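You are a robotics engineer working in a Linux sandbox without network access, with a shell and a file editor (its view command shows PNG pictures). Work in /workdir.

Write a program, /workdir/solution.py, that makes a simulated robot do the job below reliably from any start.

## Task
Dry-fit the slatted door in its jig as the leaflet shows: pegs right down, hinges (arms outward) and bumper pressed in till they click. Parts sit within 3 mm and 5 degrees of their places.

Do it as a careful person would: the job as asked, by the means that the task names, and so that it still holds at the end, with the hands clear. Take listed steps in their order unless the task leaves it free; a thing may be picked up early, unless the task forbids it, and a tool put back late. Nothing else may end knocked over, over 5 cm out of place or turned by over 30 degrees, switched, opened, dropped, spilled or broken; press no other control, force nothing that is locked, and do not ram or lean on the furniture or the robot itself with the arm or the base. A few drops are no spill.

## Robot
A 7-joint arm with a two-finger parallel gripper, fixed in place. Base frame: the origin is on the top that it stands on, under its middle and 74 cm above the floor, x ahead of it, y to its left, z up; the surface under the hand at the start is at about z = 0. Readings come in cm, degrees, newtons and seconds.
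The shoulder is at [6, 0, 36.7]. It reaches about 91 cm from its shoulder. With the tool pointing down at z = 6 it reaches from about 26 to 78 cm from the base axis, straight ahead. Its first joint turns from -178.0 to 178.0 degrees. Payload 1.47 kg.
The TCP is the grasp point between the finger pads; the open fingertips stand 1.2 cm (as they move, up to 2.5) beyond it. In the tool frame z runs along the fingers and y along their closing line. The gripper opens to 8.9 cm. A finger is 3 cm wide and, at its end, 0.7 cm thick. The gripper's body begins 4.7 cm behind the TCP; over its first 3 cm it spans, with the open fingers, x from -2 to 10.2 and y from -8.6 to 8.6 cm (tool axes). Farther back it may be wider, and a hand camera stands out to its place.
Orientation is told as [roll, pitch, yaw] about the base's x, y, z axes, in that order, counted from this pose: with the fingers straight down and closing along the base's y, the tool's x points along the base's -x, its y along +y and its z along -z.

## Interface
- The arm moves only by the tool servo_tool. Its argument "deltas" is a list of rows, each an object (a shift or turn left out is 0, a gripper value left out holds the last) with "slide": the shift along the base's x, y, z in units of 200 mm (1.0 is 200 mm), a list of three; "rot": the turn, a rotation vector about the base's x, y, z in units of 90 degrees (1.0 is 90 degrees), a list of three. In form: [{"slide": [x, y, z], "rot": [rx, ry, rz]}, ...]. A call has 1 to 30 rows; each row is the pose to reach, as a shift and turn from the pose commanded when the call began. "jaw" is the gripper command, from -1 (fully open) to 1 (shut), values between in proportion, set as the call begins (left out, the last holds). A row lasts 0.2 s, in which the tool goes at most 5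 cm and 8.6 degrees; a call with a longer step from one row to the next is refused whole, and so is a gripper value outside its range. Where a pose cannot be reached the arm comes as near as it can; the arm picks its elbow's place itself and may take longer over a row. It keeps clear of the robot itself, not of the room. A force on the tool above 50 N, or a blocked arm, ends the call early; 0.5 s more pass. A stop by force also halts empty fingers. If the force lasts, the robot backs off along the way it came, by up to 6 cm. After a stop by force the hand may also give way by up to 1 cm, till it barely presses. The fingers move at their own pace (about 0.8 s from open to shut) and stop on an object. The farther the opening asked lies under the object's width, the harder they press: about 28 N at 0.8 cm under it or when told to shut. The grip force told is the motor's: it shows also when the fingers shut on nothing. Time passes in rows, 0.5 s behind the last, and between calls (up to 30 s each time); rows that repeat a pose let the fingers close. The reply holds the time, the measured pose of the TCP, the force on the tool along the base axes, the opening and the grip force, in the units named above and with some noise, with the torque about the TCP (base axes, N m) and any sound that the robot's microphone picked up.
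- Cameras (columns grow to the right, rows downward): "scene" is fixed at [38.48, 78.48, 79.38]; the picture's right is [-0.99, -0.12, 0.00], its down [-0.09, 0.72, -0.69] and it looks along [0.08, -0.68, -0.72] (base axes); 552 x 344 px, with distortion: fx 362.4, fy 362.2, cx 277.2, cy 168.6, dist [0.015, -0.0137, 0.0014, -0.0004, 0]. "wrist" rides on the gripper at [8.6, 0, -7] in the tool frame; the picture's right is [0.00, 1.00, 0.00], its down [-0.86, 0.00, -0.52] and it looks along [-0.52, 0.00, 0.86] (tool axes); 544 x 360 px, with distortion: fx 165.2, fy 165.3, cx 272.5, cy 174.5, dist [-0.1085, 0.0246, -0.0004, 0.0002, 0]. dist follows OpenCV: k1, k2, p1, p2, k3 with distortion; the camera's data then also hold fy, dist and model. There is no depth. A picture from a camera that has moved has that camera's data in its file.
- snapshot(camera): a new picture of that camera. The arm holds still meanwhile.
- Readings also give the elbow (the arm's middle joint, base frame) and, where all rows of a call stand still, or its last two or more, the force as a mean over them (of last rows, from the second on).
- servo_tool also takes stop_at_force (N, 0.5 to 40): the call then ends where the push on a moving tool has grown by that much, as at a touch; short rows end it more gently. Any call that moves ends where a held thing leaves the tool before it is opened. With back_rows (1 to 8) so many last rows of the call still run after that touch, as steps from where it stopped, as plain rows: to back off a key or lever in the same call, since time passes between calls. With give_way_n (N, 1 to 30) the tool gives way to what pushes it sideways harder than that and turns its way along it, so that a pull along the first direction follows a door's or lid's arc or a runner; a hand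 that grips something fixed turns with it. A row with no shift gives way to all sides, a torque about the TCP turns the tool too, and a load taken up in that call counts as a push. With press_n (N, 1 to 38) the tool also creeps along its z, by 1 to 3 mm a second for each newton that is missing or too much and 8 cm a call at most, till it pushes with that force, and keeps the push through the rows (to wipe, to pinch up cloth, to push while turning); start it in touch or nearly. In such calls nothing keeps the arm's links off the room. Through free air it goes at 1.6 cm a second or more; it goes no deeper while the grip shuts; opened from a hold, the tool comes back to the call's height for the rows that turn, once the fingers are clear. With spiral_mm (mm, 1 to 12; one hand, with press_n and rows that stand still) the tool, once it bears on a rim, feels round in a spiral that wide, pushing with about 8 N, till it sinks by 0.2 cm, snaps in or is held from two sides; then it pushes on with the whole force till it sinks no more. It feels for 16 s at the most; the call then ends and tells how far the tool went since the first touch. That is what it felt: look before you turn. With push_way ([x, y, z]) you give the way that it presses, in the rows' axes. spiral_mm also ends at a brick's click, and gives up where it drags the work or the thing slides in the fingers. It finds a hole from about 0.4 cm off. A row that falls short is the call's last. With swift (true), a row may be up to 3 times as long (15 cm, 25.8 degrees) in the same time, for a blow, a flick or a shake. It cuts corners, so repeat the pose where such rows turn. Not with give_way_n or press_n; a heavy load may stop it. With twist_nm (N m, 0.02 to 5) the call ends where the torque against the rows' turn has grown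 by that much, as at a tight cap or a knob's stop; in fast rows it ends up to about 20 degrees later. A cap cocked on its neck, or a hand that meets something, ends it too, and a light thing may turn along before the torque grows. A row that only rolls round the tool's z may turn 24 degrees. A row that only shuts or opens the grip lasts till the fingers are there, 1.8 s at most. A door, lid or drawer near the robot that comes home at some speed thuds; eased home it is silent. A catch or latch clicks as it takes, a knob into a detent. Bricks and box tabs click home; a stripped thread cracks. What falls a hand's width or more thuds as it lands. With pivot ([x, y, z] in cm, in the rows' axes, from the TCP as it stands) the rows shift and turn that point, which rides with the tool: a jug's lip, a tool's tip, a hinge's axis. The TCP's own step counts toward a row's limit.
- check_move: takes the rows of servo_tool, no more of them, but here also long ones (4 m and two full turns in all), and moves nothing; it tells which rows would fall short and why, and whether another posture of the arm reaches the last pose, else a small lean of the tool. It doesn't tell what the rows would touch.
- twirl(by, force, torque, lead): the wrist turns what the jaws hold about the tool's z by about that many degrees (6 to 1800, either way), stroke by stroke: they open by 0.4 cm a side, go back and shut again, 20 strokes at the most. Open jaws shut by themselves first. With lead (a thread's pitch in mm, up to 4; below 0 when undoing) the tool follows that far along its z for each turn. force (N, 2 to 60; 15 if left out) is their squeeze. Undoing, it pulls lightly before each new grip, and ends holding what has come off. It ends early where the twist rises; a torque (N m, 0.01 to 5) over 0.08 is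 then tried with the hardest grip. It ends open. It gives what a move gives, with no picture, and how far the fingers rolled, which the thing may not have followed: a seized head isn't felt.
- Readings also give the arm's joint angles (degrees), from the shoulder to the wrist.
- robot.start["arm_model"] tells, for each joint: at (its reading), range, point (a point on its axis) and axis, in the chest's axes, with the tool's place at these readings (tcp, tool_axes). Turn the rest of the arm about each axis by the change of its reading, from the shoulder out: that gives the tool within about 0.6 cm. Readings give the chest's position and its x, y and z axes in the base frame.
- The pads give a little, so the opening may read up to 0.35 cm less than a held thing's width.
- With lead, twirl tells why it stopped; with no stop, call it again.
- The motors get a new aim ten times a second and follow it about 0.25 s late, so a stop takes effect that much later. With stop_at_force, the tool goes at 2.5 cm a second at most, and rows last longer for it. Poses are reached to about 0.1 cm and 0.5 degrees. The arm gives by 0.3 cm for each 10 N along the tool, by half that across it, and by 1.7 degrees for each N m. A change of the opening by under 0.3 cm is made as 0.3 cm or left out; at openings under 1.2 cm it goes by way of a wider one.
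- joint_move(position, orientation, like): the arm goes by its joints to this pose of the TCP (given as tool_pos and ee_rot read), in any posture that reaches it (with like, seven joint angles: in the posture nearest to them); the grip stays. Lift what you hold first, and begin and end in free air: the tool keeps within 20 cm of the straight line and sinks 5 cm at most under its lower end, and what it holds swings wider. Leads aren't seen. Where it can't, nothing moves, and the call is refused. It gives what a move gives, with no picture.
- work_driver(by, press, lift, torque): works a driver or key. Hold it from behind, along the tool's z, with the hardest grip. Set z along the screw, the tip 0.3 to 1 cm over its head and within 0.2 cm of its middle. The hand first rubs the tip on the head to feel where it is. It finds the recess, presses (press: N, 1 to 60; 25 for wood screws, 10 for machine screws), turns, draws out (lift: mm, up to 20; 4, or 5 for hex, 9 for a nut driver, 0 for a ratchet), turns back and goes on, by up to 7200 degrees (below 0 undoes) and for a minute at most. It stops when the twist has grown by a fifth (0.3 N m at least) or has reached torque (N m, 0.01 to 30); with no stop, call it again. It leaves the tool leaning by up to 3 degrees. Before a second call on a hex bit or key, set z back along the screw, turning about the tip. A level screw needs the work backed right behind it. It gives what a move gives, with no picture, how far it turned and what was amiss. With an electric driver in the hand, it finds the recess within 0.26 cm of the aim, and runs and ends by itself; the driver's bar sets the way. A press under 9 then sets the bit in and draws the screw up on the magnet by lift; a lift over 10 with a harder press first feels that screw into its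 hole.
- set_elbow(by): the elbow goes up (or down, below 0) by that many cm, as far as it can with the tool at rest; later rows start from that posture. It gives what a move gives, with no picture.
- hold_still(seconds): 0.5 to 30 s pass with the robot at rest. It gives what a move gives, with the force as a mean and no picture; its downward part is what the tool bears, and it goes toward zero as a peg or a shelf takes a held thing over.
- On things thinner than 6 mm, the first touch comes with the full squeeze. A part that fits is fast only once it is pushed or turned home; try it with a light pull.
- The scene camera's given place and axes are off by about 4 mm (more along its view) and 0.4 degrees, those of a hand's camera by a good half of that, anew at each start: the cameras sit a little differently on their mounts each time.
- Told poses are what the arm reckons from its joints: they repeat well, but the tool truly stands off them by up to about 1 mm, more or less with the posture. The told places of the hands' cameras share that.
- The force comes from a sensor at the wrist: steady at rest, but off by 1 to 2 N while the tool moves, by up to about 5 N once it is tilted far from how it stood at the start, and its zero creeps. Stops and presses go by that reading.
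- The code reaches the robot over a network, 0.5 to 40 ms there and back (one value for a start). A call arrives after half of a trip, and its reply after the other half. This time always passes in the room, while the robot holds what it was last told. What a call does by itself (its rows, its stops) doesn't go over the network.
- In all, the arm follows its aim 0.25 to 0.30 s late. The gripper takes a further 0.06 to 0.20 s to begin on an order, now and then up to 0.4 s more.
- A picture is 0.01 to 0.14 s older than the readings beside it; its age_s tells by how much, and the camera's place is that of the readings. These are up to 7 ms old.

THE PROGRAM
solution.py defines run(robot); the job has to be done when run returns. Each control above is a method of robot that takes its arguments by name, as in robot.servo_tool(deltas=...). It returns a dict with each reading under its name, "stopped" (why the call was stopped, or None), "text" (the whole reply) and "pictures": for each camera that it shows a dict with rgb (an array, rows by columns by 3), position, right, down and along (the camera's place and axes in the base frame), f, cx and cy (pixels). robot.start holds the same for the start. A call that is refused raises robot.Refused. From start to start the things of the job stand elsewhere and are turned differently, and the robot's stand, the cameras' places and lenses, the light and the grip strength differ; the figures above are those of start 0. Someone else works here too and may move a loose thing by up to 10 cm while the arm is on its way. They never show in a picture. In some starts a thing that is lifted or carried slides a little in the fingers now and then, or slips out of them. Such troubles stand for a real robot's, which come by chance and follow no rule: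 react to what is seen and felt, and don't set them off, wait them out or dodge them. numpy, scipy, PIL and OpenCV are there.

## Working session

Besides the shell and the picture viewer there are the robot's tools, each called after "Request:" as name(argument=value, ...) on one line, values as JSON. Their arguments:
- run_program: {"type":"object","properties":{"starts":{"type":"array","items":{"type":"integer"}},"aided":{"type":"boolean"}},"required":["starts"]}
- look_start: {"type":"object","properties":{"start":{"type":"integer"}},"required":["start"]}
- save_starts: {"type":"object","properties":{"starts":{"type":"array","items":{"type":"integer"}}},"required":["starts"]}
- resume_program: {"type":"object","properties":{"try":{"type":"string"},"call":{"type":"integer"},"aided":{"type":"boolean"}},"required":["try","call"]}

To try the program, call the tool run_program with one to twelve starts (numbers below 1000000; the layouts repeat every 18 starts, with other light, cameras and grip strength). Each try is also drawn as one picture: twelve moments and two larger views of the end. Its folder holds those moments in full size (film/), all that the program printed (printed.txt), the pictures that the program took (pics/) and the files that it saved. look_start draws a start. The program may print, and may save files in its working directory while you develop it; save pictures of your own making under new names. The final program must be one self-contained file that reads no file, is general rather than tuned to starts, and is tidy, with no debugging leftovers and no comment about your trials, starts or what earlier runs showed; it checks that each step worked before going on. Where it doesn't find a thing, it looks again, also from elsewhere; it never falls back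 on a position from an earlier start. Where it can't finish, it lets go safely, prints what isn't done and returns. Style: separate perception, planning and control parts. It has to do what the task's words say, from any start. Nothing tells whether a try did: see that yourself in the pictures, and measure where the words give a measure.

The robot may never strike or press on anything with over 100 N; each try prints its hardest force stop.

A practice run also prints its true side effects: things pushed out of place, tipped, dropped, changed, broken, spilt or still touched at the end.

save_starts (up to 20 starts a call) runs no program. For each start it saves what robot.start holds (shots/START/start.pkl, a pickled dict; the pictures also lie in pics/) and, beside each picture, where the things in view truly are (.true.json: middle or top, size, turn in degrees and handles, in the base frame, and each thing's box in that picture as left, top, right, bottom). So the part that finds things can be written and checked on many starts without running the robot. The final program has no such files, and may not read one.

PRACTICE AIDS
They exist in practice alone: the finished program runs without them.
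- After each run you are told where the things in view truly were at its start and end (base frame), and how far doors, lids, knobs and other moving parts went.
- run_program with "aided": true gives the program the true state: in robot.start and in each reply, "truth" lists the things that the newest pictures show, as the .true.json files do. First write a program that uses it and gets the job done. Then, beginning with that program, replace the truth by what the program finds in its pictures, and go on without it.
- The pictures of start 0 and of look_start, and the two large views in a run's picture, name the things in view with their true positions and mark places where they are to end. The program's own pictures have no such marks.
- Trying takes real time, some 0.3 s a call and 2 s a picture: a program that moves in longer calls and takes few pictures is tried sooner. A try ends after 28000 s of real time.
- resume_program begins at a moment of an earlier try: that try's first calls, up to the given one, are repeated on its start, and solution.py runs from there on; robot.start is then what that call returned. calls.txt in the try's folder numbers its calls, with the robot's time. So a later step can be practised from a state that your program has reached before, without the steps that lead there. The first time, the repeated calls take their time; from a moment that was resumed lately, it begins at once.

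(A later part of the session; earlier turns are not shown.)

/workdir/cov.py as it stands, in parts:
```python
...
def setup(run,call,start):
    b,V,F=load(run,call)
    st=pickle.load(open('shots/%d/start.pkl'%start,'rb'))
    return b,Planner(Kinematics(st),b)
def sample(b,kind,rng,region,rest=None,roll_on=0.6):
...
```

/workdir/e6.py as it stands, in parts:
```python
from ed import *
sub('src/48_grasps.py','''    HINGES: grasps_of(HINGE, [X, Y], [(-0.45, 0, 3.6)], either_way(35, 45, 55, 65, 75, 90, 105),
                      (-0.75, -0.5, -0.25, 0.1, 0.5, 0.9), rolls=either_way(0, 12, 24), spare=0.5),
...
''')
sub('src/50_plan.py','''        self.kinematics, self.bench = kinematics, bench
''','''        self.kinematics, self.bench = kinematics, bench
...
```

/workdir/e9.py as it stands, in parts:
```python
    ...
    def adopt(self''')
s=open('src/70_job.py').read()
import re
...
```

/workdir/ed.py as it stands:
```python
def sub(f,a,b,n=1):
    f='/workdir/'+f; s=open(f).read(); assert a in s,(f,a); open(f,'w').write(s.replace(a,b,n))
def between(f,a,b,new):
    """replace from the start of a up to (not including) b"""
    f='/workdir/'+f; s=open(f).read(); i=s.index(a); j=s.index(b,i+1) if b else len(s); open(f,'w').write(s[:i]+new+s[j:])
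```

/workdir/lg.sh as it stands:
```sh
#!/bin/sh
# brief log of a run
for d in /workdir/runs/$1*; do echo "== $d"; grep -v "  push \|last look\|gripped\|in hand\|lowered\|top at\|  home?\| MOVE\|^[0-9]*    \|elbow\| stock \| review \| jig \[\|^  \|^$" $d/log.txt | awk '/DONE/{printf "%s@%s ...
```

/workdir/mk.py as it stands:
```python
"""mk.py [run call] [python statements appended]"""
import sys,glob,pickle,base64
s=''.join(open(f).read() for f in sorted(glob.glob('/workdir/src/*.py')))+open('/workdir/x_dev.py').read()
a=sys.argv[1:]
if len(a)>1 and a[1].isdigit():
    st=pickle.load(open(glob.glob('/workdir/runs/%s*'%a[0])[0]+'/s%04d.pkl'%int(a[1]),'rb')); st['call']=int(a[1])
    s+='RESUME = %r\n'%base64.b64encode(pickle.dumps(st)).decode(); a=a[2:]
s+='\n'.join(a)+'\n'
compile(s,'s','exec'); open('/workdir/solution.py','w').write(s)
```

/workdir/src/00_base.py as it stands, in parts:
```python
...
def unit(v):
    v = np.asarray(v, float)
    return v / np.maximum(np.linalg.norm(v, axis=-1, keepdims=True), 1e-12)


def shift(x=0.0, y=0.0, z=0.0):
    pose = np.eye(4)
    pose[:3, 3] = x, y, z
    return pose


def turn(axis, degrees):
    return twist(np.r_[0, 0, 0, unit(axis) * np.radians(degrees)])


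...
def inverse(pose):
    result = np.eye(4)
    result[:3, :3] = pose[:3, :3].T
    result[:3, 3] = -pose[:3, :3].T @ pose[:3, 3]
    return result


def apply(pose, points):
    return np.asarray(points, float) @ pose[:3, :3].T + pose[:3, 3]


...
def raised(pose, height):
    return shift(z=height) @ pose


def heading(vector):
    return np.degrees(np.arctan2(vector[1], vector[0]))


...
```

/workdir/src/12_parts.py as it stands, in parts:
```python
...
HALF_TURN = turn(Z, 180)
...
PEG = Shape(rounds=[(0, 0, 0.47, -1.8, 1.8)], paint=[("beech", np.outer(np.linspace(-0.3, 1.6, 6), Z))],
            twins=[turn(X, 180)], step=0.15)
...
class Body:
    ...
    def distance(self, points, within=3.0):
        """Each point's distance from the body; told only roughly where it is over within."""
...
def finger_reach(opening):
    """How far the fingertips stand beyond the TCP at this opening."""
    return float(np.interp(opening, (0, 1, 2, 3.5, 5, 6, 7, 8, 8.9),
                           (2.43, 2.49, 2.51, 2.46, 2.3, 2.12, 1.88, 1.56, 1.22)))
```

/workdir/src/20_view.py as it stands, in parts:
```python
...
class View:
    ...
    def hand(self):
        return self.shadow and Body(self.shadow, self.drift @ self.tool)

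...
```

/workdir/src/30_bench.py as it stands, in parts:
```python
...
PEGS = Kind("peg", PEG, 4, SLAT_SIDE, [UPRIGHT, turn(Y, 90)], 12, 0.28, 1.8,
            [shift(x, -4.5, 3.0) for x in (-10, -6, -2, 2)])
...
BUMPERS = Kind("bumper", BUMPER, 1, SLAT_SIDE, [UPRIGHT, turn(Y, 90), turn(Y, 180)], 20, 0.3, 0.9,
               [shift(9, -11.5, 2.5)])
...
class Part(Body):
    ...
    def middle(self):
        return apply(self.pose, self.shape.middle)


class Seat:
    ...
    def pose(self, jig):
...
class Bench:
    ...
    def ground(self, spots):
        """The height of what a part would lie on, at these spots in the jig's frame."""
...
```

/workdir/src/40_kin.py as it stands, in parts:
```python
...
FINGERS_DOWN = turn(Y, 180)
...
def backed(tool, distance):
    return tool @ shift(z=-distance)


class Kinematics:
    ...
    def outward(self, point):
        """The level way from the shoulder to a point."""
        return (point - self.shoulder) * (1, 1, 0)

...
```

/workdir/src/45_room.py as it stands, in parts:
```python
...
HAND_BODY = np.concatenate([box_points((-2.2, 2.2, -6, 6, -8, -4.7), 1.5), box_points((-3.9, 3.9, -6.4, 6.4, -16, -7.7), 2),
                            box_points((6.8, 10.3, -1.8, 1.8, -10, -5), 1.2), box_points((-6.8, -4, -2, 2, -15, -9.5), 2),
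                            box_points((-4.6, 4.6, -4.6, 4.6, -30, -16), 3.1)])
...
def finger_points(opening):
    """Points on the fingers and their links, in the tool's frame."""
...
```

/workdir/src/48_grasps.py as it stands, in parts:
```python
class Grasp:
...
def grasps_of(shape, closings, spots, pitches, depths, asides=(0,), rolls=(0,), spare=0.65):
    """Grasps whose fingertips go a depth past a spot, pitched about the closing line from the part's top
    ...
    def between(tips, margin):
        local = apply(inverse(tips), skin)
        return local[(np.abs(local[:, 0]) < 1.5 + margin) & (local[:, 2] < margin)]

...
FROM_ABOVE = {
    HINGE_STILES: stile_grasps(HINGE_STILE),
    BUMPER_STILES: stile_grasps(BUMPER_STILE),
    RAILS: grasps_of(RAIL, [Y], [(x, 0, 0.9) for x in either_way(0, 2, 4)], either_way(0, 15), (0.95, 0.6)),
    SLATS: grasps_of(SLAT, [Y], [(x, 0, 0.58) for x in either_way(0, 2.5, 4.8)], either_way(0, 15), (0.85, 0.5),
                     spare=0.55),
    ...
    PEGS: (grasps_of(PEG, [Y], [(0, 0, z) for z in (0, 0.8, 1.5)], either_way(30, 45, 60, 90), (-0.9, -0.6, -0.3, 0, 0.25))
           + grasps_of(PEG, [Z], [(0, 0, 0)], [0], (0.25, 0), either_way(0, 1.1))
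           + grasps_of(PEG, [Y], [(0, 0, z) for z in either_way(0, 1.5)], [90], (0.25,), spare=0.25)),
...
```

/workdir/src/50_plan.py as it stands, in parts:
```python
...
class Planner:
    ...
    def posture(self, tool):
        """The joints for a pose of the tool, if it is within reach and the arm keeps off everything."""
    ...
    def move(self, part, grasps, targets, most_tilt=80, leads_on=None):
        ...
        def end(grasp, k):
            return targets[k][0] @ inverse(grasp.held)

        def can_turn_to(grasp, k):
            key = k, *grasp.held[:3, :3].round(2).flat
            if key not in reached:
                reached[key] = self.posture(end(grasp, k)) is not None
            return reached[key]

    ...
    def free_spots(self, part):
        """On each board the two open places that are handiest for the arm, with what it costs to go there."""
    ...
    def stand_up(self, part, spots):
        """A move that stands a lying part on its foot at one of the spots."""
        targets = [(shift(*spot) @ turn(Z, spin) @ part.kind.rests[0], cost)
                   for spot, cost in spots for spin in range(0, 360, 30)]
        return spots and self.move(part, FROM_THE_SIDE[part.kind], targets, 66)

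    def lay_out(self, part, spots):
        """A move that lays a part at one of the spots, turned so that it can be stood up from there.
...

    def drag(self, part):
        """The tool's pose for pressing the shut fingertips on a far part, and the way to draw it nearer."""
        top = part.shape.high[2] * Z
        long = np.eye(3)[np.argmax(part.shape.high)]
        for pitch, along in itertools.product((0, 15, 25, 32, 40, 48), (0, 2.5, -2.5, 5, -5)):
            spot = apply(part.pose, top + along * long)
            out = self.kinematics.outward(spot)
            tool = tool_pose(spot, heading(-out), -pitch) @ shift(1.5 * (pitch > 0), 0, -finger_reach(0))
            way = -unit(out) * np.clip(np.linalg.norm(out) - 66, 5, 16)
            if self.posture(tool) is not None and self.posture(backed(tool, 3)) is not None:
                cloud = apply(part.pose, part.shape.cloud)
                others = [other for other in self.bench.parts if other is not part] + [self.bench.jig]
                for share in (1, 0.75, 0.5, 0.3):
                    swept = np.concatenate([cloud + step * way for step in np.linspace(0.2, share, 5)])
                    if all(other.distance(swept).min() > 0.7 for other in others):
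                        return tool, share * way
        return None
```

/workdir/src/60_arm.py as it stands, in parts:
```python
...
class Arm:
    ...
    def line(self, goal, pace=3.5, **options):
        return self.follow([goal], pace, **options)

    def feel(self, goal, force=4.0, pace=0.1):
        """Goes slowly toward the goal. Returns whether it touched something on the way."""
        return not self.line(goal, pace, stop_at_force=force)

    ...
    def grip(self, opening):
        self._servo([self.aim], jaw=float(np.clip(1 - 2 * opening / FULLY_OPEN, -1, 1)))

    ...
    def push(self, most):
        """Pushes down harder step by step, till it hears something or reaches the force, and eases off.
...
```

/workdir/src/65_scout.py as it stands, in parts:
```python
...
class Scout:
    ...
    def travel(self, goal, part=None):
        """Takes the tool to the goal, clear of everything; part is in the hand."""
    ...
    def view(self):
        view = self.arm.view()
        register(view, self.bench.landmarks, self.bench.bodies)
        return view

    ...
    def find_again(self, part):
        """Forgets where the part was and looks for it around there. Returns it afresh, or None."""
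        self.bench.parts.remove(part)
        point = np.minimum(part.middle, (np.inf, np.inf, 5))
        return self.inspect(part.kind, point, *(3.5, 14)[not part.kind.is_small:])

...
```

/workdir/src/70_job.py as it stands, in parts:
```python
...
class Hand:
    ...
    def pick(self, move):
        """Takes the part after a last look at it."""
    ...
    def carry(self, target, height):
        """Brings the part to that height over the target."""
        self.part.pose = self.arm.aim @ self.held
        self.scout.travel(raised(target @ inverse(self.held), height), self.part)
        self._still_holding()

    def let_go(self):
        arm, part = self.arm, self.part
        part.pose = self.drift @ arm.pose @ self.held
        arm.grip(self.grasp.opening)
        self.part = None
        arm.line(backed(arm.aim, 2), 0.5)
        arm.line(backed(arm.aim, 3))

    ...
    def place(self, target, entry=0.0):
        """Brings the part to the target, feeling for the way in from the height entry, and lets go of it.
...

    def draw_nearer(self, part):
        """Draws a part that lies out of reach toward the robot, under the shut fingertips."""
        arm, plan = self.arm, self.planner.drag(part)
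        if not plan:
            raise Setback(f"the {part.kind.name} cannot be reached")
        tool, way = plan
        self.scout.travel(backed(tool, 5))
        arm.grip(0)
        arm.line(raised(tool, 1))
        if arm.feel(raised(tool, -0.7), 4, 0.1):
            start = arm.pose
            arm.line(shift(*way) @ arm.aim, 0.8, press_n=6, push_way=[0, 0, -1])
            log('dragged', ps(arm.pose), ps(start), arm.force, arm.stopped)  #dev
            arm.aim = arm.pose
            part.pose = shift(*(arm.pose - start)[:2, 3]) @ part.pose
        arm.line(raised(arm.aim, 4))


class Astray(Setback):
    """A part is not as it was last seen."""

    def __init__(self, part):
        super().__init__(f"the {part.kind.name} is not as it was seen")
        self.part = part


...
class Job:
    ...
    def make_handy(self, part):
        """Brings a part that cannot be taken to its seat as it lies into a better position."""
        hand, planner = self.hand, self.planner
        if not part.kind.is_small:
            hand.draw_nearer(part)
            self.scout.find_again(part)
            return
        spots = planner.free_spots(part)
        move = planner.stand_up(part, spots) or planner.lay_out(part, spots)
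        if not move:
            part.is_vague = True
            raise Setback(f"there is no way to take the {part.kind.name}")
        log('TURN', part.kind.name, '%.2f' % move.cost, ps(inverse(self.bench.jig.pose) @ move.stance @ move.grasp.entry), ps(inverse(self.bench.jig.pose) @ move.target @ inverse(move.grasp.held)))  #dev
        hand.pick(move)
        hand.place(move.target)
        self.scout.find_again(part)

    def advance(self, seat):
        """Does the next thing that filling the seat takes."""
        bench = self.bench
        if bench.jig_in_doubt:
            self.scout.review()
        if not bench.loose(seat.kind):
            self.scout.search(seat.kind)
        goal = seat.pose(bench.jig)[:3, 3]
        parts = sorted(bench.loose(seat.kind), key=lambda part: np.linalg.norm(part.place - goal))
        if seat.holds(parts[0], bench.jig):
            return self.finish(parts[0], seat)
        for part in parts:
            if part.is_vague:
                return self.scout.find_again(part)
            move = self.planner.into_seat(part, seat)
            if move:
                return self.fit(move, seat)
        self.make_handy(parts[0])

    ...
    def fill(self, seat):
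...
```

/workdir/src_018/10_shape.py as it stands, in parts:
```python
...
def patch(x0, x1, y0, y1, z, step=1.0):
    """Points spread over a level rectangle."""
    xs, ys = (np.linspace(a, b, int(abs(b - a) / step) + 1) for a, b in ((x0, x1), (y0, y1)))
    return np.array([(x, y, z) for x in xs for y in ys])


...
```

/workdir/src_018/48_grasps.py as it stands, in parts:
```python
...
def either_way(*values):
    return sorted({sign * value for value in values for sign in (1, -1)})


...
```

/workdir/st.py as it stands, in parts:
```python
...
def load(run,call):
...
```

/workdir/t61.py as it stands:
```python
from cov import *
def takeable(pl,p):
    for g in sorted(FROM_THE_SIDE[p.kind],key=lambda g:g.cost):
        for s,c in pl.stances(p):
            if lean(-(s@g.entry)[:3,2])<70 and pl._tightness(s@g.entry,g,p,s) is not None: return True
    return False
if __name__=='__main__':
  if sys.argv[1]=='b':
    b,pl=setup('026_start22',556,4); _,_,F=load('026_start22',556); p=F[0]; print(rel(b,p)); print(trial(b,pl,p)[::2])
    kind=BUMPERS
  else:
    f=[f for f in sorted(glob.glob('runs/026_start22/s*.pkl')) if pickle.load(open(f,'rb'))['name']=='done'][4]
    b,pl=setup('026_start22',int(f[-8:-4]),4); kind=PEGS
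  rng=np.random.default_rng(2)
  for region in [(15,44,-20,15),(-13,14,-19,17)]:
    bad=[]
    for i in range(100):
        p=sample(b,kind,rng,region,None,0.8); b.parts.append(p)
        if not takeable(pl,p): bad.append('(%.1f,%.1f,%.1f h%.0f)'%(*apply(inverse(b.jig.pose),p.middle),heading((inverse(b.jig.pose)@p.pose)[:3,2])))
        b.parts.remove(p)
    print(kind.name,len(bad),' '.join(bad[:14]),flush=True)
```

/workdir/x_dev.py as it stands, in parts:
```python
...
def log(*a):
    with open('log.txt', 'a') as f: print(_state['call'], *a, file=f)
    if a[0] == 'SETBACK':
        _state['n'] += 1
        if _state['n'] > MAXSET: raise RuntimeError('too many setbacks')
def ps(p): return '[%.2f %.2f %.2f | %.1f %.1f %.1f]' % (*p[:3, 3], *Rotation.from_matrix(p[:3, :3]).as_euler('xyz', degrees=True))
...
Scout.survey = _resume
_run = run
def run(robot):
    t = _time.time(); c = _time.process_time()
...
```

```bash
cd /workdir && python3 - <<'E'
from ed import *
sub('src/50_plan.py','''                reached[key] = self.posture(end(grasp, k)) is not None
''','''                tool = end(grasp, k)
                reached[key] = apply(tool, HAND_BODY)[:, 2].min() > 0 and self.posture(tool) is not None
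''')
E
python3 cov.py 026_start22 517 4 bumper 10 & python3 cov.py 026_start41 450 5 bumper 10 > /tmp/b.txt; wait; cat /tmp/b.txt
```

```text
slat side LLLLLSLLLL 8.8s 
door LLLLSLLLSS 4.5s 
head LLLL-LLLLL 5.5s (36.1,-7.2,2.1 h168)
slat side -SLLLLL-LL 11.3s (29.8,13.3,2.0 h52) (19.5,15.9,2.0 h-174)
door L-LLSLLLLS 6.6s (9.6,11.5,4.6 h-44)
head LLLL-L-LL- 5.6s (36.1,-7.2,2.1 h145) (31.7,14.0,2.1 h-164) (23.6,6.9,2.1 h158)
```

```bash
cd /workdir && python3 - <<'E'
from ed import *
sub('src/48_grasps.py','grasps_of(PEG, [Z], [(0, 0, 0)], [0], (0.25, 0), either_way(0, 1.1))','grasps_of(PEG, [Z], [(0, 0, 0)], [0], (0.25, 0), either_way(0, 1.0, 1.3))')
sub('src/50_plan.py','''    def drag(self''','''    def rake(self, part):
        """The tool's pose for setting the shut fingertips behind a part that is hemmed in,
        and the way to push it into the open; None if there is no such way."""
        def room(points, way=0):
            swept = points + np.linspace(0, 1, 2 + int(np.linalg.norm(way)))[:, None, None] * way
            return self.bench.room(swept.reshape(-1, 3), [part]).min()

        cloud, pushes = apply(part.pose, part.shape.cloud), []
        floor, fingers = cloud[:, 2].min(), finger_points(0)
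        around = patch(-1, 1, -1, 1, 0, 0.2) * (part.shape.radius + 1.5) + (*part.middle[:2], floor + 0.8)
        for facing, length in itertools.product(range(0, 360, 15), (2, 3.5, 5.5, 8, 11)):
            spun = turn(Z, heading(self.bench.jig.pose[:3, 0]) + facing)
            way = length * spun[:3, 0]
            _, before, _ = apply(inverse(self.bench.origin), part.middle)
            _, after, _ = apply(inverse(self.bench.origin), part.middle + way)
            if abs(after) < max(15, abs(before) + 0.1) and room(cloud + 0.3 * (Z + spun[:3, 0]), way) > -0.1:
                hemmed = np.mean(self.bench.room(around + way, [part]) < 0.3)
                far = abs(np.linalg.norm(self.kinematics.outward(part.middle + way)) - 48)
                pushes.append((5 * hemmed + 0.06 * length + 0.02 * far, spun, way))
        for _, spun, way in sorted(pushes, key=lambda push: push[0]):
            back = ((cloud - part.middle) @ spun[:3, 0]).min() - 0.3
            for (spin, half), aside in itertools.product(((90, 0.7), (-90, 0.7), (0, 1.5), (180, 1.5)), either_way(0, 0.4)):
                tips = shift(*part.middle[:2], floor + 0.3) @ spun @ shift(back - half, aside) @ turn(Z, spin)
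                tool = backed(tips @ FINGERS_DOWN, finger_reach(0))
                if (room(apply(tool, fingers), way) > 0.08 and room(apply(tool, HAND_BODY), way) > 0.5
                        and all(self.posture(end) is not None for end in (tool, shift(*way) @ tool))):
                    return tool, way
        return None

    def drag(self''')
sub('src/70_job.py','''    def draw_nearer(self''','''    def rake_out(self, part):
        """Pushes a small part that the fingers cannot get around into the open."""
        arm, plan = self.arm, self.planner.rake(part)
        if not plan:
            raise Astray(part, "cannot be taken as it lies")
        tool, way = plan
        self.scout.travel(raised(tool, 5))
        arm.grip(0)
        tool = inverse(self.scout.view().drift) @ tool
        if not arm.feel(tool, 4, 0.2):
            arm.feel(shift(*way) @ arm.aim, 6, 0.4)
            part.pose = shift(*(arm.pose - tool)[:2, 3]) @ part.pose
        log('raked', ps(arm.pose), ps(tool), way, arm.force, arm.stopped)  #dev
        arm.line(raised(arm.aim, 5))

    def draw_nearer(self''')
between('src/70_job.py','''class Astray''','''

# ====''','''class Astray(Setback):
    """A setback after which a part has to be looked for again."""

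    def __init__(self, part, trouble="is not as it was seen"):
        super().__init__(f"the {part.kind.name} {trouble}")
        self.part = part
''')
between('src/70_job.py','''        hand, planner = self.hand, self.planner
        if not part.kind.is_small:''','''    def advance''','''        hand, planner = self.hand, self.planner
        if part.kind.is_small:
            spots = planner.free_spots(part)
            move = planner.stand_up(part, spots) or planner.lay_out(part, spots)
            if move:
                log('TURN', part.kind.name, '%.2f' % move.cost, ps(inverse(self.bench.jig.pose) @ move.stance @ move.grasp.entry), ps(inverse(self.bench.jig.pose) @ move.target @ inverse(move.grasp.held)))  #dev
                hand.pick(move)
                hand.place(move.target)
            else:
                hand.rake_out(part)
        else:
            hand.draw_nearer(part)
        self.scout.find_again(part)

''')
E
cat > t63.py <<'E'
from t61 import *
if sys.argv[1]=='b': b,pl=setup('026_start22',517,4); kind=BUMPERS; b.parts=[p for p in b.parts if p.seat]
else:
    f=[f for f in sorted(glob.glob('runs/026_start22/s*.pkl')) if pickle.load(open(f,'rb'))['name']=='done'][4]
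    b,pl=setup('026_start22',int(f[-8:-4]),4); kind=PEGS
rng=np.random.default_rng(2)
for region in [(15,44,-20,15),(-13,14,-19,17)]:
    bad=[]
    for i in range(100):
        p=sample(b,kind,rng,region,None,0.8); b.parts.append(p)
        if not takeable(pl,p):
            s='(%.0f,%.0f h%.0f)'%(*apply(inverse(b.jig.pose),p.middle)[:2],heading((inverse(b.jig.pose)@p.pose)[:3,2])); t=time.time(); r=pl.rake(p)
            if r: p.pose=shift(*r[1])@p.pose; s+='%s%.0f'%('+' if takeable(pl,p) else '~',np.linalg.norm(r[1]))
            else: s+='X'
            bad.append(s)
        b.parts.remove(p)
    print(kind.name,len(bad),' '.join(bad),'%.1fs'%(time.time()-t),flush=True)
E
python3 t63.py b & python3 t63.py p > /tmp/b.txt; wait; cat /tmp/b.txt
```

```text
bumper 6 (38,-7 h-39)+8 (15,8 h-98)~2 (15,10 h-16)~2 (29,-2 h47)+8 (16,12 h85)~2 (32,-2 h-57)+6 3.3s
bumper 1 (-11,-6 h-32)X 36.7s
peg 13 (33,5 h68)~5 (29,-11 h125)X (15,-18 h-107)X (19,-1 h-83)X (15,8 h-98)~2 (37,-17 h-164)~2 (23,-1 h73)X (16,-18 h-123)X (28,2 h93)~2 (27,5 h-97)~5 (41,-17 h165)+11 (32,-7 h-175)+11 (15,-4 h-92)X 4.3s
peg 9 (5,-9 h27)X (6,-1 h40)X (6,9 h158)X (-6,-5 h-42)X (-6,-1 h-54)X (-6,-4 h-67)+8 (7,9 h114)X (0,11 h-167)~2 (-5,-10 h-32)X 3.0s
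```

```bash
cd /workdir && python3 - <<'E'
from ed import *
between('src/50_plan.py','''    def rake(self''','''    def drag(self''','''    def rake(self, part):
        """The tool's pose for setting the shut fingertips behind a part that is hemmed in,
        and the way to push it into the open; None if there is no such way."""
        def room(points, way):
            swept = points + np.linspace(0, 1, 2 + int(2 * np.linalg.norm(way)))[:, None, None] * way
            return self.bench.room(swept.reshape(-1, 3), [part]).min()

        floor, pushes = apply(part.pose, part.shape.cloud)[:, 2].min(), []
        middle, tips = np.r_[part.middle[:2], floor + 0.4], finger_points(0)[finger_points(0)[:, 2] > -0.5]
        around = middle + patch(-1, 1, -1, 1, 0.4, 0.2) * (part.shape.radius + 1.5, part.shape.radius + 1.5, 1)
        for facing, length in itertools.product(range(0, 360, 15), (2, 3.5, 5.5, 8, 11, 15)):
            spun = turn(Z, heading(self.bench.jig.pose[:3, 0]) + facing)
            way = length * spun[:3, 0]
            before, after = np.abs(apply(inverse(self.bench.origin), np.array([middle, middle + way]))[:, 1])
            if after < max(15, before + 0.1) and room(middle[None], way) > 0.2:
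                hemmed = np.mean(self.bench.room(around + way, [part]) < 0.3)
                far = abs(np.linalg.norm(self.kinematics.outward(middle + way)) - 48)
                pushes.append((10 * hemmed + 0.06 * length + 0.02 * far, spun, way))
        for _, spun, way in sorted(pushes, key=lambda push: push[0]):
            for spin, back, aside in itertools.product((90, 0), (1.7, 2.3, 2.9, 3.7), either_way(0, 0.5)):
                tool = backed(shift(*middle) @ spun @ shift(-back, aside, -0.1) @ turn(Z, spin) @ FINGERS_DOWN,
                              finger_reach(0))
                stroke = way + (back - 1.5) * spun[:3, 0]
                if part.distance(apply(tool, tips)).min() < 0.2 or room(apply(tool, tips), stroke) < 0.08:
                    continue
                for tool in (tool, tool @ HALF_TURN):
                    if (room(apply(tool, HAND_BODY), stroke) > 0.5
                            and all(self.posture(end) is not None for end in (tool, shift(*stroke) @ tool))):
                        return tool, stroke
        return None

''')
sub('src/70_job.py','''            part.pose = shift(*(arm.pose - tool)[:2, 3]) @ part.pose
        log('raked\'''','''            part.pose = shift(*(arm.pose - tool)[:2, 3] - 0.7 * unit(way)[:2]) @ part.pose
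        log('raked\'''')
E
sed -i 's/p.pose=shift(\*r\[1\])@p.pose/p.pose=shift(*(r[1]-0.7*unit(r[1])))@p.pose/' t63.py; timeout 500 python3 t63.py b & timeout 500 python3 t63.py p > /tmp/b.txt; wait; cat /tmp/b.txt
```

```text
bumper 6 (38,-7 h-39)+9 (15,8 h-98)~3 (15,10 h-16)~3 (29,-2 h47)+9 (16,12 h85)~3 (32,-2 h-57)+6 3.0s
bumper 1 (-11,-6 h-32)X 52.5s
peg 13 (33,5 h68)~10 (29,-11 h125)X (15,-18 h-107)X (19,-1 h-83)~4 (15,8 h-98)~4 (37,-17 h-164)~4 (23,-1 h73)~4 (16,-18 h-123)+3 (28,2 h93)~4 (27,5 h-97)~8 (41,-17 h165)+10 (32,-7 h-175)+17 (15,-4 h-92)X 4.9s
peg 9 (5,-9 h27)~3 (6,-1 h40)~4 (6,9 h158)~4 (-6,-5 h-42)~3 (-6,-1 h-54)~3 (-6,-4 h-67)+3 (7,9 h114)X (0,11 h-167)~4 (-5,-10 h-32)~3 7.3s
```

```bash
cd /workdir && python3 - <<'E'
s=open('x_dev.py').read()
s=s.replace('''_run = run
''','''STRESS = {}
_fit = Job.fit
def _fit2(self, move, seat):
    k = self.bench.seats.index(seat)
    if not STRESS.get(k): return _fit(self, move, seat)
    STRESS[k] -= 1
    rng, b = np.random.default_rng(_state['call']), self.bench
    for _ in range(20):
        x, y = rng.uniform(18, 41), rng.uniform(-12, 10)
        h = b.ground(np.array([[x, y]]))[0]
        m = self.planner.move(move.part, FROM_ABOVE[seat.kind], [(b.jig.pose @ shift(x, y, h + 2.2) @ turn(Z, a) @ turn(Y, 42), rng.random()) for a in range(0, 360, 45)], 50)
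        if m: break
    log('SCATTER %.1f %.1f' % (x, y))
    self.hand.pick(m); self.hand.carry(m.target, 0); self.hand.let_go(); self.scout.find_again(move.part)
    self.fill(seat)
Job.fit = _fit2
_run = run
''')
open('x_dev.py','w').write(s)
E
python3 mk.py 'MAXSET=10' 'STRESS={15:2}'
```

```text
(no output)
```

Request:
run_program(starts=[43,40,59,38])

```text
start 43: the program ran to its end; ended at 1424 s after 677 calls; force stops 0; side effects: none; picture: runs/027_start43/film.png
truly, at the start (base frame, cm): door jig middle [48.8, 7.8, 1.4], turned 135.0 degrees; hinge stile middle [68.2, -13.8, 2.1], turned 132.0 degrees; bumper stile middle [62.9, -7.9, 2.1], turned 132.0 degrees; half-lap rail middle [72.0, -21.0, 2.1], turned -138.0 degrees; half-lap rail middle [77.0, -26.5, 2.1], turned -138.0 degrees; walnut slat middle [29.6, 16.8, 1.8], turned -135.0 degrees; walnut slat middle [26.0, 20.4, 1.8], turned -135.0 degrees; walnut slat middle [22.5, 23.9, 1.8], turned -135.0 degrees; walnut slat middle [19.0, 27.4, 1.8], turned -135.0 degrees; walnut slat middle [15.4, 31.0, 1.8], turned -135.0 degrees; corner peg middle [37.8, 25.1, 3.0], turned 135.0 degrees; corner peg middle [35.0, 27.9, 3.0], turned 135.0 degrees; corner peg middle [32.2, 30.8, 3.0], turned 135.0 degrees; corner peg middle [29.4, 33.6, 3.0], turned 135.0 degrees; press-in hinge middle [40.9, 32.0, 4.5], turned 135.0 degrees; press-in hinge middle [34.5, 38.3, 4.5], turned 135.0 degrees
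truly, at the end (base frame, cm): door jig middle [48.8, 7.8, 1.4], turned 135.0 degrees; hinge stile middle [55.5, 1.0, 3.0], turned 135.0 degrees; bumper stile middle [42.0, 14.5, 3.0], turned 135.0 degrees; half-lap rail middle [39.1, -2.0, 3.0], turned 135.0 degrees; half-lap rail middle [58.5, 17.5, 3.0], turned 135.0 degrees; walnut slat middle [54.7, 13.6, 3.3], turned -45.0 degrees; walnut slat middle [51.7, 10.7, 3.3], turned 135.0 degrees; walnut slat middle [48.7, 7.8, 3.3], turned -45.0 degrees; walnut slat middle [45.8, 4.8, 3.3], turned 135.0 degrees; walnut slat middle [42.8, 1.8, 3.3], turned -45.0 degrees; corner peg middle [32.3, 4.7, 3.9], turned 141.0 degrees; corner peg middle [65.2, 10.8, 3.9], turned 149.0 degrees; corner peg middle [51.8, 24.2, 3.9], turned 135.0 degrees; press-in hinge middle [50.3, -4.9, 5.9], turned 135.0 degrees; press-in hinge middle [61.3, 6.2, 5.9], turned 135.0 degrees; push-in bumper middle [41.6, 14.9, 4.0], turned -165.0 degrees
Done: the door is dry-fitted.
calls 677 real 2000 cpu 89 setbacks 1

start 40: the program ran to its end; ended at 1850 s after 913 calls; force stops 0; side effects: none; picture: runs/027_start40/film.png
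truly, at the start (base frame, cm): door jig middle [52.3, 11.3, 1.4], turned 135.0 degrees; hinge stile middle [72.4, -8.1, 2.1], turned 135.0 degrees; bumper stile middle [66.8, -2.4, 2.1], turned 135.0 degrees; half-lap rail middle [76.5, -15.0, 2.1], turned -135.0 degrees; half-lap rail middle [81.8, -20.3, 2.1], turned -135.0 degrees; walnut slat middle [34.8, 20.2, 1.8], turned -147.0 degrees; walnut slat middle [29.6, 23.9, 1.8], turned -135.0 degrees; walnut slat middle [26.0, 27.4, 1.8], turned -135.0 degrees; walnut slat middle [22.5, 31.0, 1.8], turned -135.0 degrees; walnut slat middle [19.0, 34.5, 1.8], turned -135.0 degrees; corner peg middle [41.4, 28.6, 3.0], turned 135.0 degrees; corner peg middle [38.5, 31.5, 3.0], turned 135.0 degrees; corner peg middle [35.7, 34.3, 3.0], turned 135.0 degrees; corner peg middle [32.9, 37.1, 3.0], turned 135.0 degrees; press-in hinge middle [51.6, 37.9, 2.1], turned 18.0 degrees; press-in hinge middle [38.1, 41.9, 4.5], turned 135.0 degrees
truly, at the end (base frame, cm): door jig middle [52.3, 11.3, 1.4], turned 135.0 degrees; hinge stile middle [59.0, 4.6, 3.0], turned 135.0 degrees; bumper stile middle [45.6, 18.0, 3.0], turned 135.0 degrees; half-lap rail middle [42.6, 1.6, 3.0], turned 135.0 degrees; half-lap rail middle [62.0, 21.1, 3.0], turned 135.0 degrees; walnut slat middle [58.2, 17.2, 3.3], turned 135.0 degrees; walnut slat middle [55.2, 14.2, 3.3], turned -45.0 degrees; walnut slat middle [52.3, 11.3, 3.3], turned 135.0 degrees; walnut slat middle [49.4, 8.3, 3.3], turned -45.0 degrees; walnut slat middle [46.4, 5.4, 3.3], turned -45.0 degrees; corner peg middle [68.7, 14.3, 3.9], turned 134.0 degrees; corner peg middle [55.3, 27.8, 3.9], turned 134.0 degrees; press-in hinge middle [64.9, 9.7, 5.9],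 turned 135.0 degrees; press-in hinge middle [53.8, -1.3, 5.9], turned 135.0 degrees; push-in bumper middle [45.1, 18.5, 4.0], turned -151.0 degrees; slat parts board middle [31.1, 32.5, 1.3], turned 135.0 degrees
                                               ^^^^^^^^^^^^^^
AttributeError: 'NoneType' object has no attribute 'pose'

calls 913 real 2433 cpu 167 setbacks 2

start 59: the program ran to its end; ended at 933 s after 456 calls; force stops 1, the hardest at 50 N; side effects: none; picture: runs/027_start59/film.png
truly, at the start (base frame, cm): door jig middle [30.0, -24.0, 1.4], turned 90.0 degrees; hinge stile middle [27.9, -52.4, 2.1], turned 89.0 degrees; bumper stile middle [28.0, -44.4, 2.1], turned 89.0 degrees; half-lap rail middle [25.7, -60.2, 2.1], turned 179.0 degrees; half-lap rail middle [26.7, -68.1, 2.1], turned -10.0 degrees; walnut slat middle [22.8, -4.0, 1.8], turned 180.0 degrees; walnut slat middle [22.8, 1.0, 1.8], turned 180.0 degrees; walnut slat middle [22.8, 6.0, 1.8], turned 180.0 degrees; walnut slat middle [22.8, 11.0, 1.8], turned 180.0 degrees; walnut slat middle [22.8, 16.0, 1.8], turned 180.0 degrees; corner peg middle [34.5, -4.0, 3.0], turned 90.0 degrees; corner peg middle [34.5, 0.0, 3.0], turned 90.0 degrees; corner peg middle [34.5, 4.0, 3.0], turned 90.0 degrees; press-in hinge middle [48.4, -4.9, 2.2], turned 0.0 degrees; press-in hinge middle [41.5, 7.7, 4.5], turned 90.0 degrees; push-in bumper middle [46.0, 15.8, 2.0], turned 96.0 degrees
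truly, at the end (base frame, cm): door jig middle [30.0, -24.0, 1.4], turned 90.0 degrees; hinge stile middle [30.0, -33.5, 3.0], turned 90.0 degrees; bumper stile middle [30.0, -14.5, 3.0], turned 90.0 degrees; half-lap rail middle [16.2, -24.0, 3.0], turned 90.0 degrees; half-lap rail middle [43.8, -24.0, 3.0], turned -90.0 degrees; walnut slat middle [38.4, -24.0, 3.3], turned -90.0 degrees; walnut slat middle [34.2, -24.0, 3.3], turned -90.0 degrees; walnut slat middle [30.1, -24.0, 3.3], turned -90.0 degrees; walnut slat middle [25.9, -24.0, 3.3], turned -90.0 degrees; walnut slat middle [21.7, -24.0, 3.3], turned 90.0 degrees; corner peg middle [16.3, -33.5, 3.9], turned 89.0 degrees; corner peg middle [16.3, -14.5, 3.9], turned 89.0 degrees; corner peg middle [43.7, -33.5, 3.9], turned 105.0 degrees; corner peg middle [43.8, -14.5, 3.9], turned 90.0 degrees; press-in hinge middle [37.8, -34.0, 5.9], turned 90.0 degrees; press-in hinge middle [22.2, -34.0, 5.9], turned 90.0 degrees
Stopped, since row 1 steps farther than a row can; nothing moved. Not done: bumper.
calls 456 real 1398 cpu 52 setbacks 1

start 38: the program ran to its end; ended at 1585 s after 775 calls; force stops 0; side effects: none; picture: runs/027_start38/film.png
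truly, at the start (base frame, cm): door jig middle [52.3, 11.3, 1.4], turned 135.0 degrees; hinge stile middle [72.4, -8.1, 2.1], turned 135.0 degrees; bumper stile middle [66.8, -2.4, 2.1], turned 135.0 degrees; half-lap rail middle [76.5, -15.0, 2.1], turned -135.0 degrees; half-lap rail middle [85.4, -21.5, 2.0], turned 66.0 degrees; walnut slat middle [33.1, 20.4, 1.8], turned -135.0 degrees; walnut slat middle [29.6, 23.9, 1.8], turned -135.0 degrees; walnut slat middle [26.0, 27.4, 1.8], turned -135.0 degrees; walnut slat middle [22.5, 31.0, 1.8], turned -135.0 degrees; walnut slat middle [19.0, 34.5, 1.8], turned -135.0 degrees; corner peg middle [41.4, 28.6, 3.0], turned 135.0 degrees; corner peg middle [38.5, 31.5, 3.0], turned 135.0 degrees; corner peg middle [35.7, 34.3, 3.0], turned 135.0 degrees; corner peg middle [32.9, 37.1, 3.0], turned 135.0 degrees; press-in hinge middle [53.1, 37.3, 1.9], turned 19.0 degrees; press-in hinge middle [38.1, 41.9, 4.5], turned 135.0 degrees
truly, at the end (base frame, cm): door jig middle [52.3, 11.3, 1.4], turned 135.0 degrees; hinge stile middle [59.0, 4.5, 3.0], turned 135.0 degrees; bumper stile middle [45.6, 18.0, 3.0], turned 135.0 degrees; half-lap rail middle [42.6, 1.5, 3.0], turned 135.0 degrees; half-lap rail middle [62.0, 21.0, 3.0], turned 135.0 degrees; walnut slat middle [58.1, 17.2, 3.3], turned 135.0 degrees; walnut slat middle [55.2, 14.2, 3.3], turned -45.0 degrees; walnut slat middle [52.3, 11.3, 3.3], turned -45.0 degrees; walnut slat middle [49.3, 8.4, 3.3], turned -45.0 degrees; walnut slat middle [46.4, 5.4, 3.3], turned 135.0 degrees; corner peg middle [55.3, 27.7, 3.9], turned 135.0 degrees; press-in hinge middle [64.9, 9.7, 5.9], turned 135.0 degrees; press-in hinge middle [53.9, -1.3, 5.9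], turned 135.0 degrees; push-in bumper middle [38.1, 41.9, 2.3], turned 166.0 degrees; slat parts board middle [31.1, 32.5, 1.3], turned 135.0 degrees
oo many setbacks')
                             ^^^^^^^^^^^^^^^^^^^^^^^^^^^^^^^^^^^^^^^
RuntimeError: too many setbacks

calls 775 real 2124 cpu 196 setbacks 12
```

```bash
cd /workdir && sed -i 's/k<=14/k<=40/' lg.sh && for s in 43 40 59 38; do ./lg.sh 027_start$s 70 | sed 's/insp //g; s/bumper/B/g; s/travel trouble.*/TT/' | cut -c1-330; done
```

```text
== /workdir/runs/027_start43
(sp -0.03) 0@45 1@69 (sp 0.01) 2@84 (sp -0.08) 3@108 (sp 1.50) 
130   slid? 0.21 0.58 [-0.01 -0.03 0.04 | 0.1 12.0 -0.0]
(sp -0.14) 4@144 (sp -0.01) 5@175 (sp -0.05) 6@211 7@244 (sp 0.02) 8@263 9@285 
292 SETBACK the slat is not as it was seen
[298 slat 0.68(24.7,5.5,1.6 T6)] 10@312 11@328 (sp 0.05) 12@344 13@381 14@413 
418 TT
[424 B 0.76(35.3,-18.4,1.0 T176)] 
424 TURN B 4.31 [35.20 -19.57 2.91 | -177.9 6.2 -89.6] [-23.44 0.35 4.38 | 179.8 -52.0 -98.0]
[450 B 0.56(-23.6,0.3,2.0 T78)] 
450 TURN B 2.42 [-23.58 0.30 4.22 | 179.8 -11.7 -104.8] [-23.85 -0.24 4.18 | -179.9 -0.1 126.8]
[472 B 0.62(-23.9,-0.5,2.1 T90)] 
472 TURN B 3.09 [-25.07 1.29 3.94 | 179.8 -63.8 -55.5] [-23.10 1.15 4.34 | -179.8 26.0 75.0]
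483 no swing [-12.39464242  20.62453886   0.         115.05477222  36.73341706  29.63155098 107.64994701] None
[500 B 1.18(-23.6,-0.4,2.1 T1)] 
500 SCATTER 31.0 6.8
[521 B 0.66(29.8,6.5,1.8 T62)] 
521 TURN B 2.69 [28.70 6.25 4.44 | 179.9 35.5 -166.6] [36.66 3.45 4.28 | 179.9 -25.9 -75.1]
[548 B 0.99(37.1,2.0,2.0 T1)] 
548 SCATTER 22.7 1.0
[572 B 0.80(25.0,2.9,2.2 T175)] 
572 TURN B 4.12 [25.84 3.70 3.86 | 179.9 5.4 44.9] [-23.47 0.16 4.22 | 179.8 -52.0 -98.0]
[599 B 0.70(-22.9,-0.2,2.0 T83)] 
599 TURN B 1.54 [-22.89 0.08 4.21 | -172.7 -0.1 176.3] [-22.98 10.17 4.24 | 179.9 -0.1 -151.9]
608   slid? 0.28 0.31 [-0.36 -0.00 0.36 | -0.0 0.0 0.0]
[620 B 0.59(-23.0,10.2,2.0 T90)] 
620 TURN B 3.47 [-21.95 8.37 4.04 | -179.8 -60.4 120.1] [-21.56 11.59 4.33 | -179.8 30.1 45.0]
[646 B 0.84(-23.0,10.2,2.1 T1)] 15@669 
676 door 1.75 1.82 1.79 2.12 2.47 1.85 1.18 1.99 1.51 1.66 1.11 1.36 1.16 1.37 1.33 3.36

== /workdir/runs/027_start40
0@44 1@59 (sp -0.09) 2@74 
86 dragged [69.70 -21.08 5.71 | 179.9 -15.6 -18.7] [79.03 -24.14 5.73 | 179.9 -15.1 -18.7] [ 1.9 -0.4  4.9] No
[92 rail 0.74(-34.8,5.9,2.2 T0)] 3@107 (sp 1.50) 
121   slid? 0.25 0.51 [-0.41 -0.01 0.39 | 0.0 12.1 -0.0]
(sp -0.36) 4@136 (sp -0.15) 5@165 6@197 7@222 
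230   slid? 0.51 0.67 [0.02 0.06 0.34 | 0.0 -0.7 0.4]
(sp -0.31) 8@238 
253   slid? 0.41 0.54 [-0.10 0.01 0.37 | 0.0 -5.9 0.0]
(sp -0.27) 9@260 
276   slid? 0.35 0.48 [0.27 0.01 0.37 | -0.0 -6.0 0.1]
(sp -0.51) 10@287 (sp 0.00) 11@309 
326   slid? 0.34 0.51 [-0.12 0.02 0.37 | 0.0 -5.9 -0.2]
(sp -0.30) 12@334 13@369 [388 hinge 0.41(19.2,-18.3,1.9 T87)] 
388 TURN hinge 2.41 [22.44 -18.23 3.66 | 156.1 29.1 -40.1] [-24.41 -1.51 7.15 | 179.9 -55.1 -134.9]
[416 hinge 0.52(-26.4,-2.2,4.3 T1)] 
441 SETBACK the hinge is not as it was seen
[447 hinge 0.51(-26.3,-2.1,4.2 T1)] 14@475 [496 B 0.57(39.9,-15.6,1.8 T86)] 
496 TURN B 3.40 [39.99 -16.13 4.26 | 179.9 -10.8 -81.9] [36.65 1.73 4.29 | 180.0 -15.1 -162.5]
505   slid? 0.28 0.46 [-0.86 0.02 0.38 | -0.0 12.0 0.0]
[517 B 0.52(36.6,1.7,1.9 T97)] 
517 TURN B 1.28 [36.89 1.78 4.04 | 173.2 -0.0 -73.0] [36.97 1.84 4.06 | 179.9 0.0 -72.5]
527   slid? 0.21 0.21 [-0.13 0.00 0.39 | -0.0 -6.0 0.0]
[541 B 0.60(37.0,1.9,1.9 T93)] 
541 TURN B 1.17 [37.13 1.95 4.07 | 176.5 -0.0 -73.2] [36.97 1.84 4.06 | 179.9 0.0 -72.5]
550   slid? 0.13 0.15 [-0.61 0.01 0.36 | 0.0 6.0 -0.0]
[563 B 0.53(37.0,1.9,1.8 T92)] 
563 TURN B 3.70 [39.18 2.52 3.75 | -180.0 -62.4 -163.4] [35.54 3.26 4.16 | -179.9 30.0 135.1]
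[588 B 1.03(36.8,1.9,2.0 T2)] 
588 SCATTER 41.0 9.9
[610 B 0.06(42.8,10.6,0.8 T90)] [610 B 0.54(47.8,15.3,0.9 T178)] [617 B 0.62(47.7,15.2,1.0 T179)] 
617 TURN B 3.72 [47.71 13.89 2.86 | 179.6 8.6 -90.1] [36.10 2.28 4.21 | 179.9 -51.9 -27.4]
[644 B 0.55(36.3,2.3,1.9 T78)] 
644 TURN B 2.28 [36.28 2.26 4.05 | -179.9 11.7 151.9] [37.40 1.97 4.00 | 180.0 -0.1 -162.5]
653   slid? 0.35 0.47 [-0.44 0.02 0.03 | 0.0 12.0 0.0]
[665 B 0.60(37.3,2.0,1.9 T91)] 
665 TURN B 3.49 [39.34 2.60 3.89 | -180.0 -61.1 -163.0] [35.54 3.26 4.16 | -179.9 30.0 135.1]
[690 B 1.06(36.9,1.9,2.0 T2)] 
690 SCATTER 39.6 9.1
[712 B 0.64(39.8,9.4,1.9 T61)] 
712 TURN B 2.85 [40.58 10.14 4.50 | -179.9 34.9 44.7] [35.74 3.06 4.21 | 179.9 -26.0 -44.9]
[736 B 0.90(36.8,2.0,2.1 T2)] 
745   slid? 0.37 0.48 [0.04 0.01 0.40 | 0.0 -12.0 0.0]
(sp -0.07) 15@761 
768 door 0.50 0.65 1.22 0.79 1.21 1.52 0.08 0.35 0.88 0.41 0.89 0.58 0.61 0.55 0.45 0.68
772 doubt 0 0.21019629883038365
[776 hinge stile 0.38(-9.4,-0.0,2.9] 
780 doubt 1 0.2787648343048004
784 doubt 6 0.06212124207254653
[790 peg 0.34(-9.0,-14.1,3.7 T11)] 
794 doubt 7 0.04446107488023956
[802 peg 0.35(10.1,-13.7,3.7 T8)] 
806 doubt 9 0.16589119422702875
[810 slat 0.63(0.3,-4.1,3.2 T1)] 
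814 doubt 11 0.21625083022813835
[818 slat 0.58(0.1,4.2,3.2 T0)] 
823 doubt 13 0.24954067600061777
[830 hinge 0.43(-9.8,7.7,5.8 T1)] 
834 doubt 14 0.17332696732279784
[841 hinge 0.44(-9.6,-7.9,5.9 T1)] 
845 doubt 15 0.1421584881947642
[852 B 0.95(10.5,0.2,3.8 T3)] 
878 SETBACK no hinge stile is to be seen
913 Traceback (most recent call last):
AttributeError: 'NoneType' object has no attribute 'pose'

== /workdir/runs/027_start59
0@47 1@62 2@76 (sp 0.01) 3@92 (sp 0.09) 4@122 (sp -0.21) 5@152 (sp 1.57) 
175   slid? 0.12 0.43 [0.03 0.00 0.05 | -0.0 -12.0 0.0]
(sp -0.17) 6@190 7@220 8@234 (sp -0.09) 9@250 (sp -0.03) 10@273 
288 SETBACK the slat is not as it was seen
[293 slat 0.66(28.5,8.2,1.7 T1)] 11@311 12@327 13@362 [382 hinge 0.51(19.0,-18.4,2.1 T75)] 
382 TURN hinge 2.76 [18.47 -16.39 4.27 | 177.5 9.6 102.8] [-29.62 -0.23 6.73 | -179.8 -65.0 149.6]
[407 hinge 0.55(-31.1,0.6,4.2 T2)] 14@435 
451 TT

== /workdir/runs/027_start38
0@45 1@60 (sp -0.12) 2@75 
87 dragged [70.34 -17.49 5.86 | 179.9 -32.4 -15.0] [85.66 -21.64 5.75 | -179.8 -32.4 -15.1] [ 2.5 -0.2  4.3] N
[93 rail 0.82(-33.6,7.1,2.1 T0)] 
99 SETBACK the rail slipped out
[107 rail 0.84(-33.6,7.1,2.1 T1)] 3@122 (sp 1.53) 
137   slid? 0.25 0.47 [-0.85 -0.00 0.38 | 0.0 12.0 -0.0]
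(sp -0.38) 4@151 (sp -0.13) 5@180 6@212 7@236 8@250 9@264 
273   slid? 0.51 0.64 [0.26 0.02 0.38 | 0.0 -5.1 -0.0]
10@282 11@298 12@313 (sp 0.54) 13@347 [372 hinge 0.52(17.8,-19.0,1.9 T81)] 
372 TURN hinge 2.89 [16.01 -17.40 3.75 | 160.6 14.3 118.5] [-29.03 -1.80 6.76 | -179.8 -65.1 -165.1]
382 SETBACK the hinge slipped out
[393 hinge 0.04(-30.8,-0.4,3.5 T100)] [393 hinge 0.22(-18.0,-7.3,2.2 T78)] [412 hinge 0.37(15.9,-17.1,2.0 T77)] 
412 TURN hinge 2.37 [15.98 -20.19 4.20 | 166.3 18.3 -166.0] [23.48 9.08 5.50 | 168.0 6.0 91.9]
[434 hinge 0.51(26.6,8.4,2.7 T87)] 
434 TURN hinge 2.65 [29.66 8.68 4.41 | 177.6 32.3 1.9] [35.42 4.99 7.22 | 179.8 -54.9 15.2]
445   slid? 0.41 0.48 [-0.41 0.00 0.34 | 0.0 0.1 0.0]
[459 hinge 0.60(36.7,5.4,4.2 T1)] 14@491 [512 B 0.60(39.4,-20.9,0.8 T91)] 
512 TURN B 1.60 [39.41 -20.95 3.00 | 178.9 -0.1 -109.1] [36.94 1.79 4.09 | 179.9 -0.1 -72.5]
522   slid? 0.09 0.11 [0.08 0.02 0.42 | -0.0 -12.0 0.0]
[535 B 0.58(36.8,2.0,2.0 T91)] 
535 TURN B 1.17 [36.89 2.02 4.19 | 178.4 -0.1 -72.7] [36.94 1.79 4.09 | 179.9 -0.1 -72.5]
544   slid? 0.11 0.12 [-0.52 0.01 0.39 | -0.0 6.0 0.0]
[556 B 0.59(37.0,1.8,1.9 T92)] 
556 TURN B 3.59 [39.07 2.46 3.85 | -179.8 -62.1 -163.2] [35.52 3.21 4.18 | -179.8 30.0 135.1]
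[581 B 1.06(36.8,1.9,2.1 T2)] 
581 SCATTER 30.9 -11.2
[601 B 0.29(31.9,-11.9,2.2 T174)] [601 B 0.28(17.2,-5.4,2.1 T22)] [621 B 0.30(31.8,-11.6,2.3 T12)] 
621 SCATTER 30.0 -1.0
624 SETBACK the B is not as it was seen
[631 B 0.51(31.6,-11.5,2.3 T91)] 
631 SETBACK the B cannot be taken as it lies
[637 B 0.56(31.6,-11.4,2.2 T90)] 
637 SETBACK the B cannot be taken as it lies
[643 B 0.48(31.6,-11.5,2.3 T85)] 
643 SETBACK the B cannot be taken as it lies
[693 B 0.15(5.7,-5.7,3.5 T29)] 
701 SETBACK no B is to be seen
[719 B 0.34(31.5,-11.6,1.9 T35)] 
719 SETBACK the B cannot be taken as it lies
[725 B 0.55(31.6,-11.5,2.3 T85)] 
725 SETBACK the B cannot be taken as it lies
[731 B 0.48(31.6,-11.5,2.3 T82)] 
731 SETBACK the B cannot be taken as it lies
[775 B 0.51(31.7,-11.5,2.3 T82)] 
775 SETBACK the B cannot be taken as it lies
775 Traceback (most recent call last):
<run_path>.Astray: the B cannot be taken as it lies
During handling of the above exception, another exception occurred:
Traceback (most recent call last):
RuntimeError: too many setbacks
```

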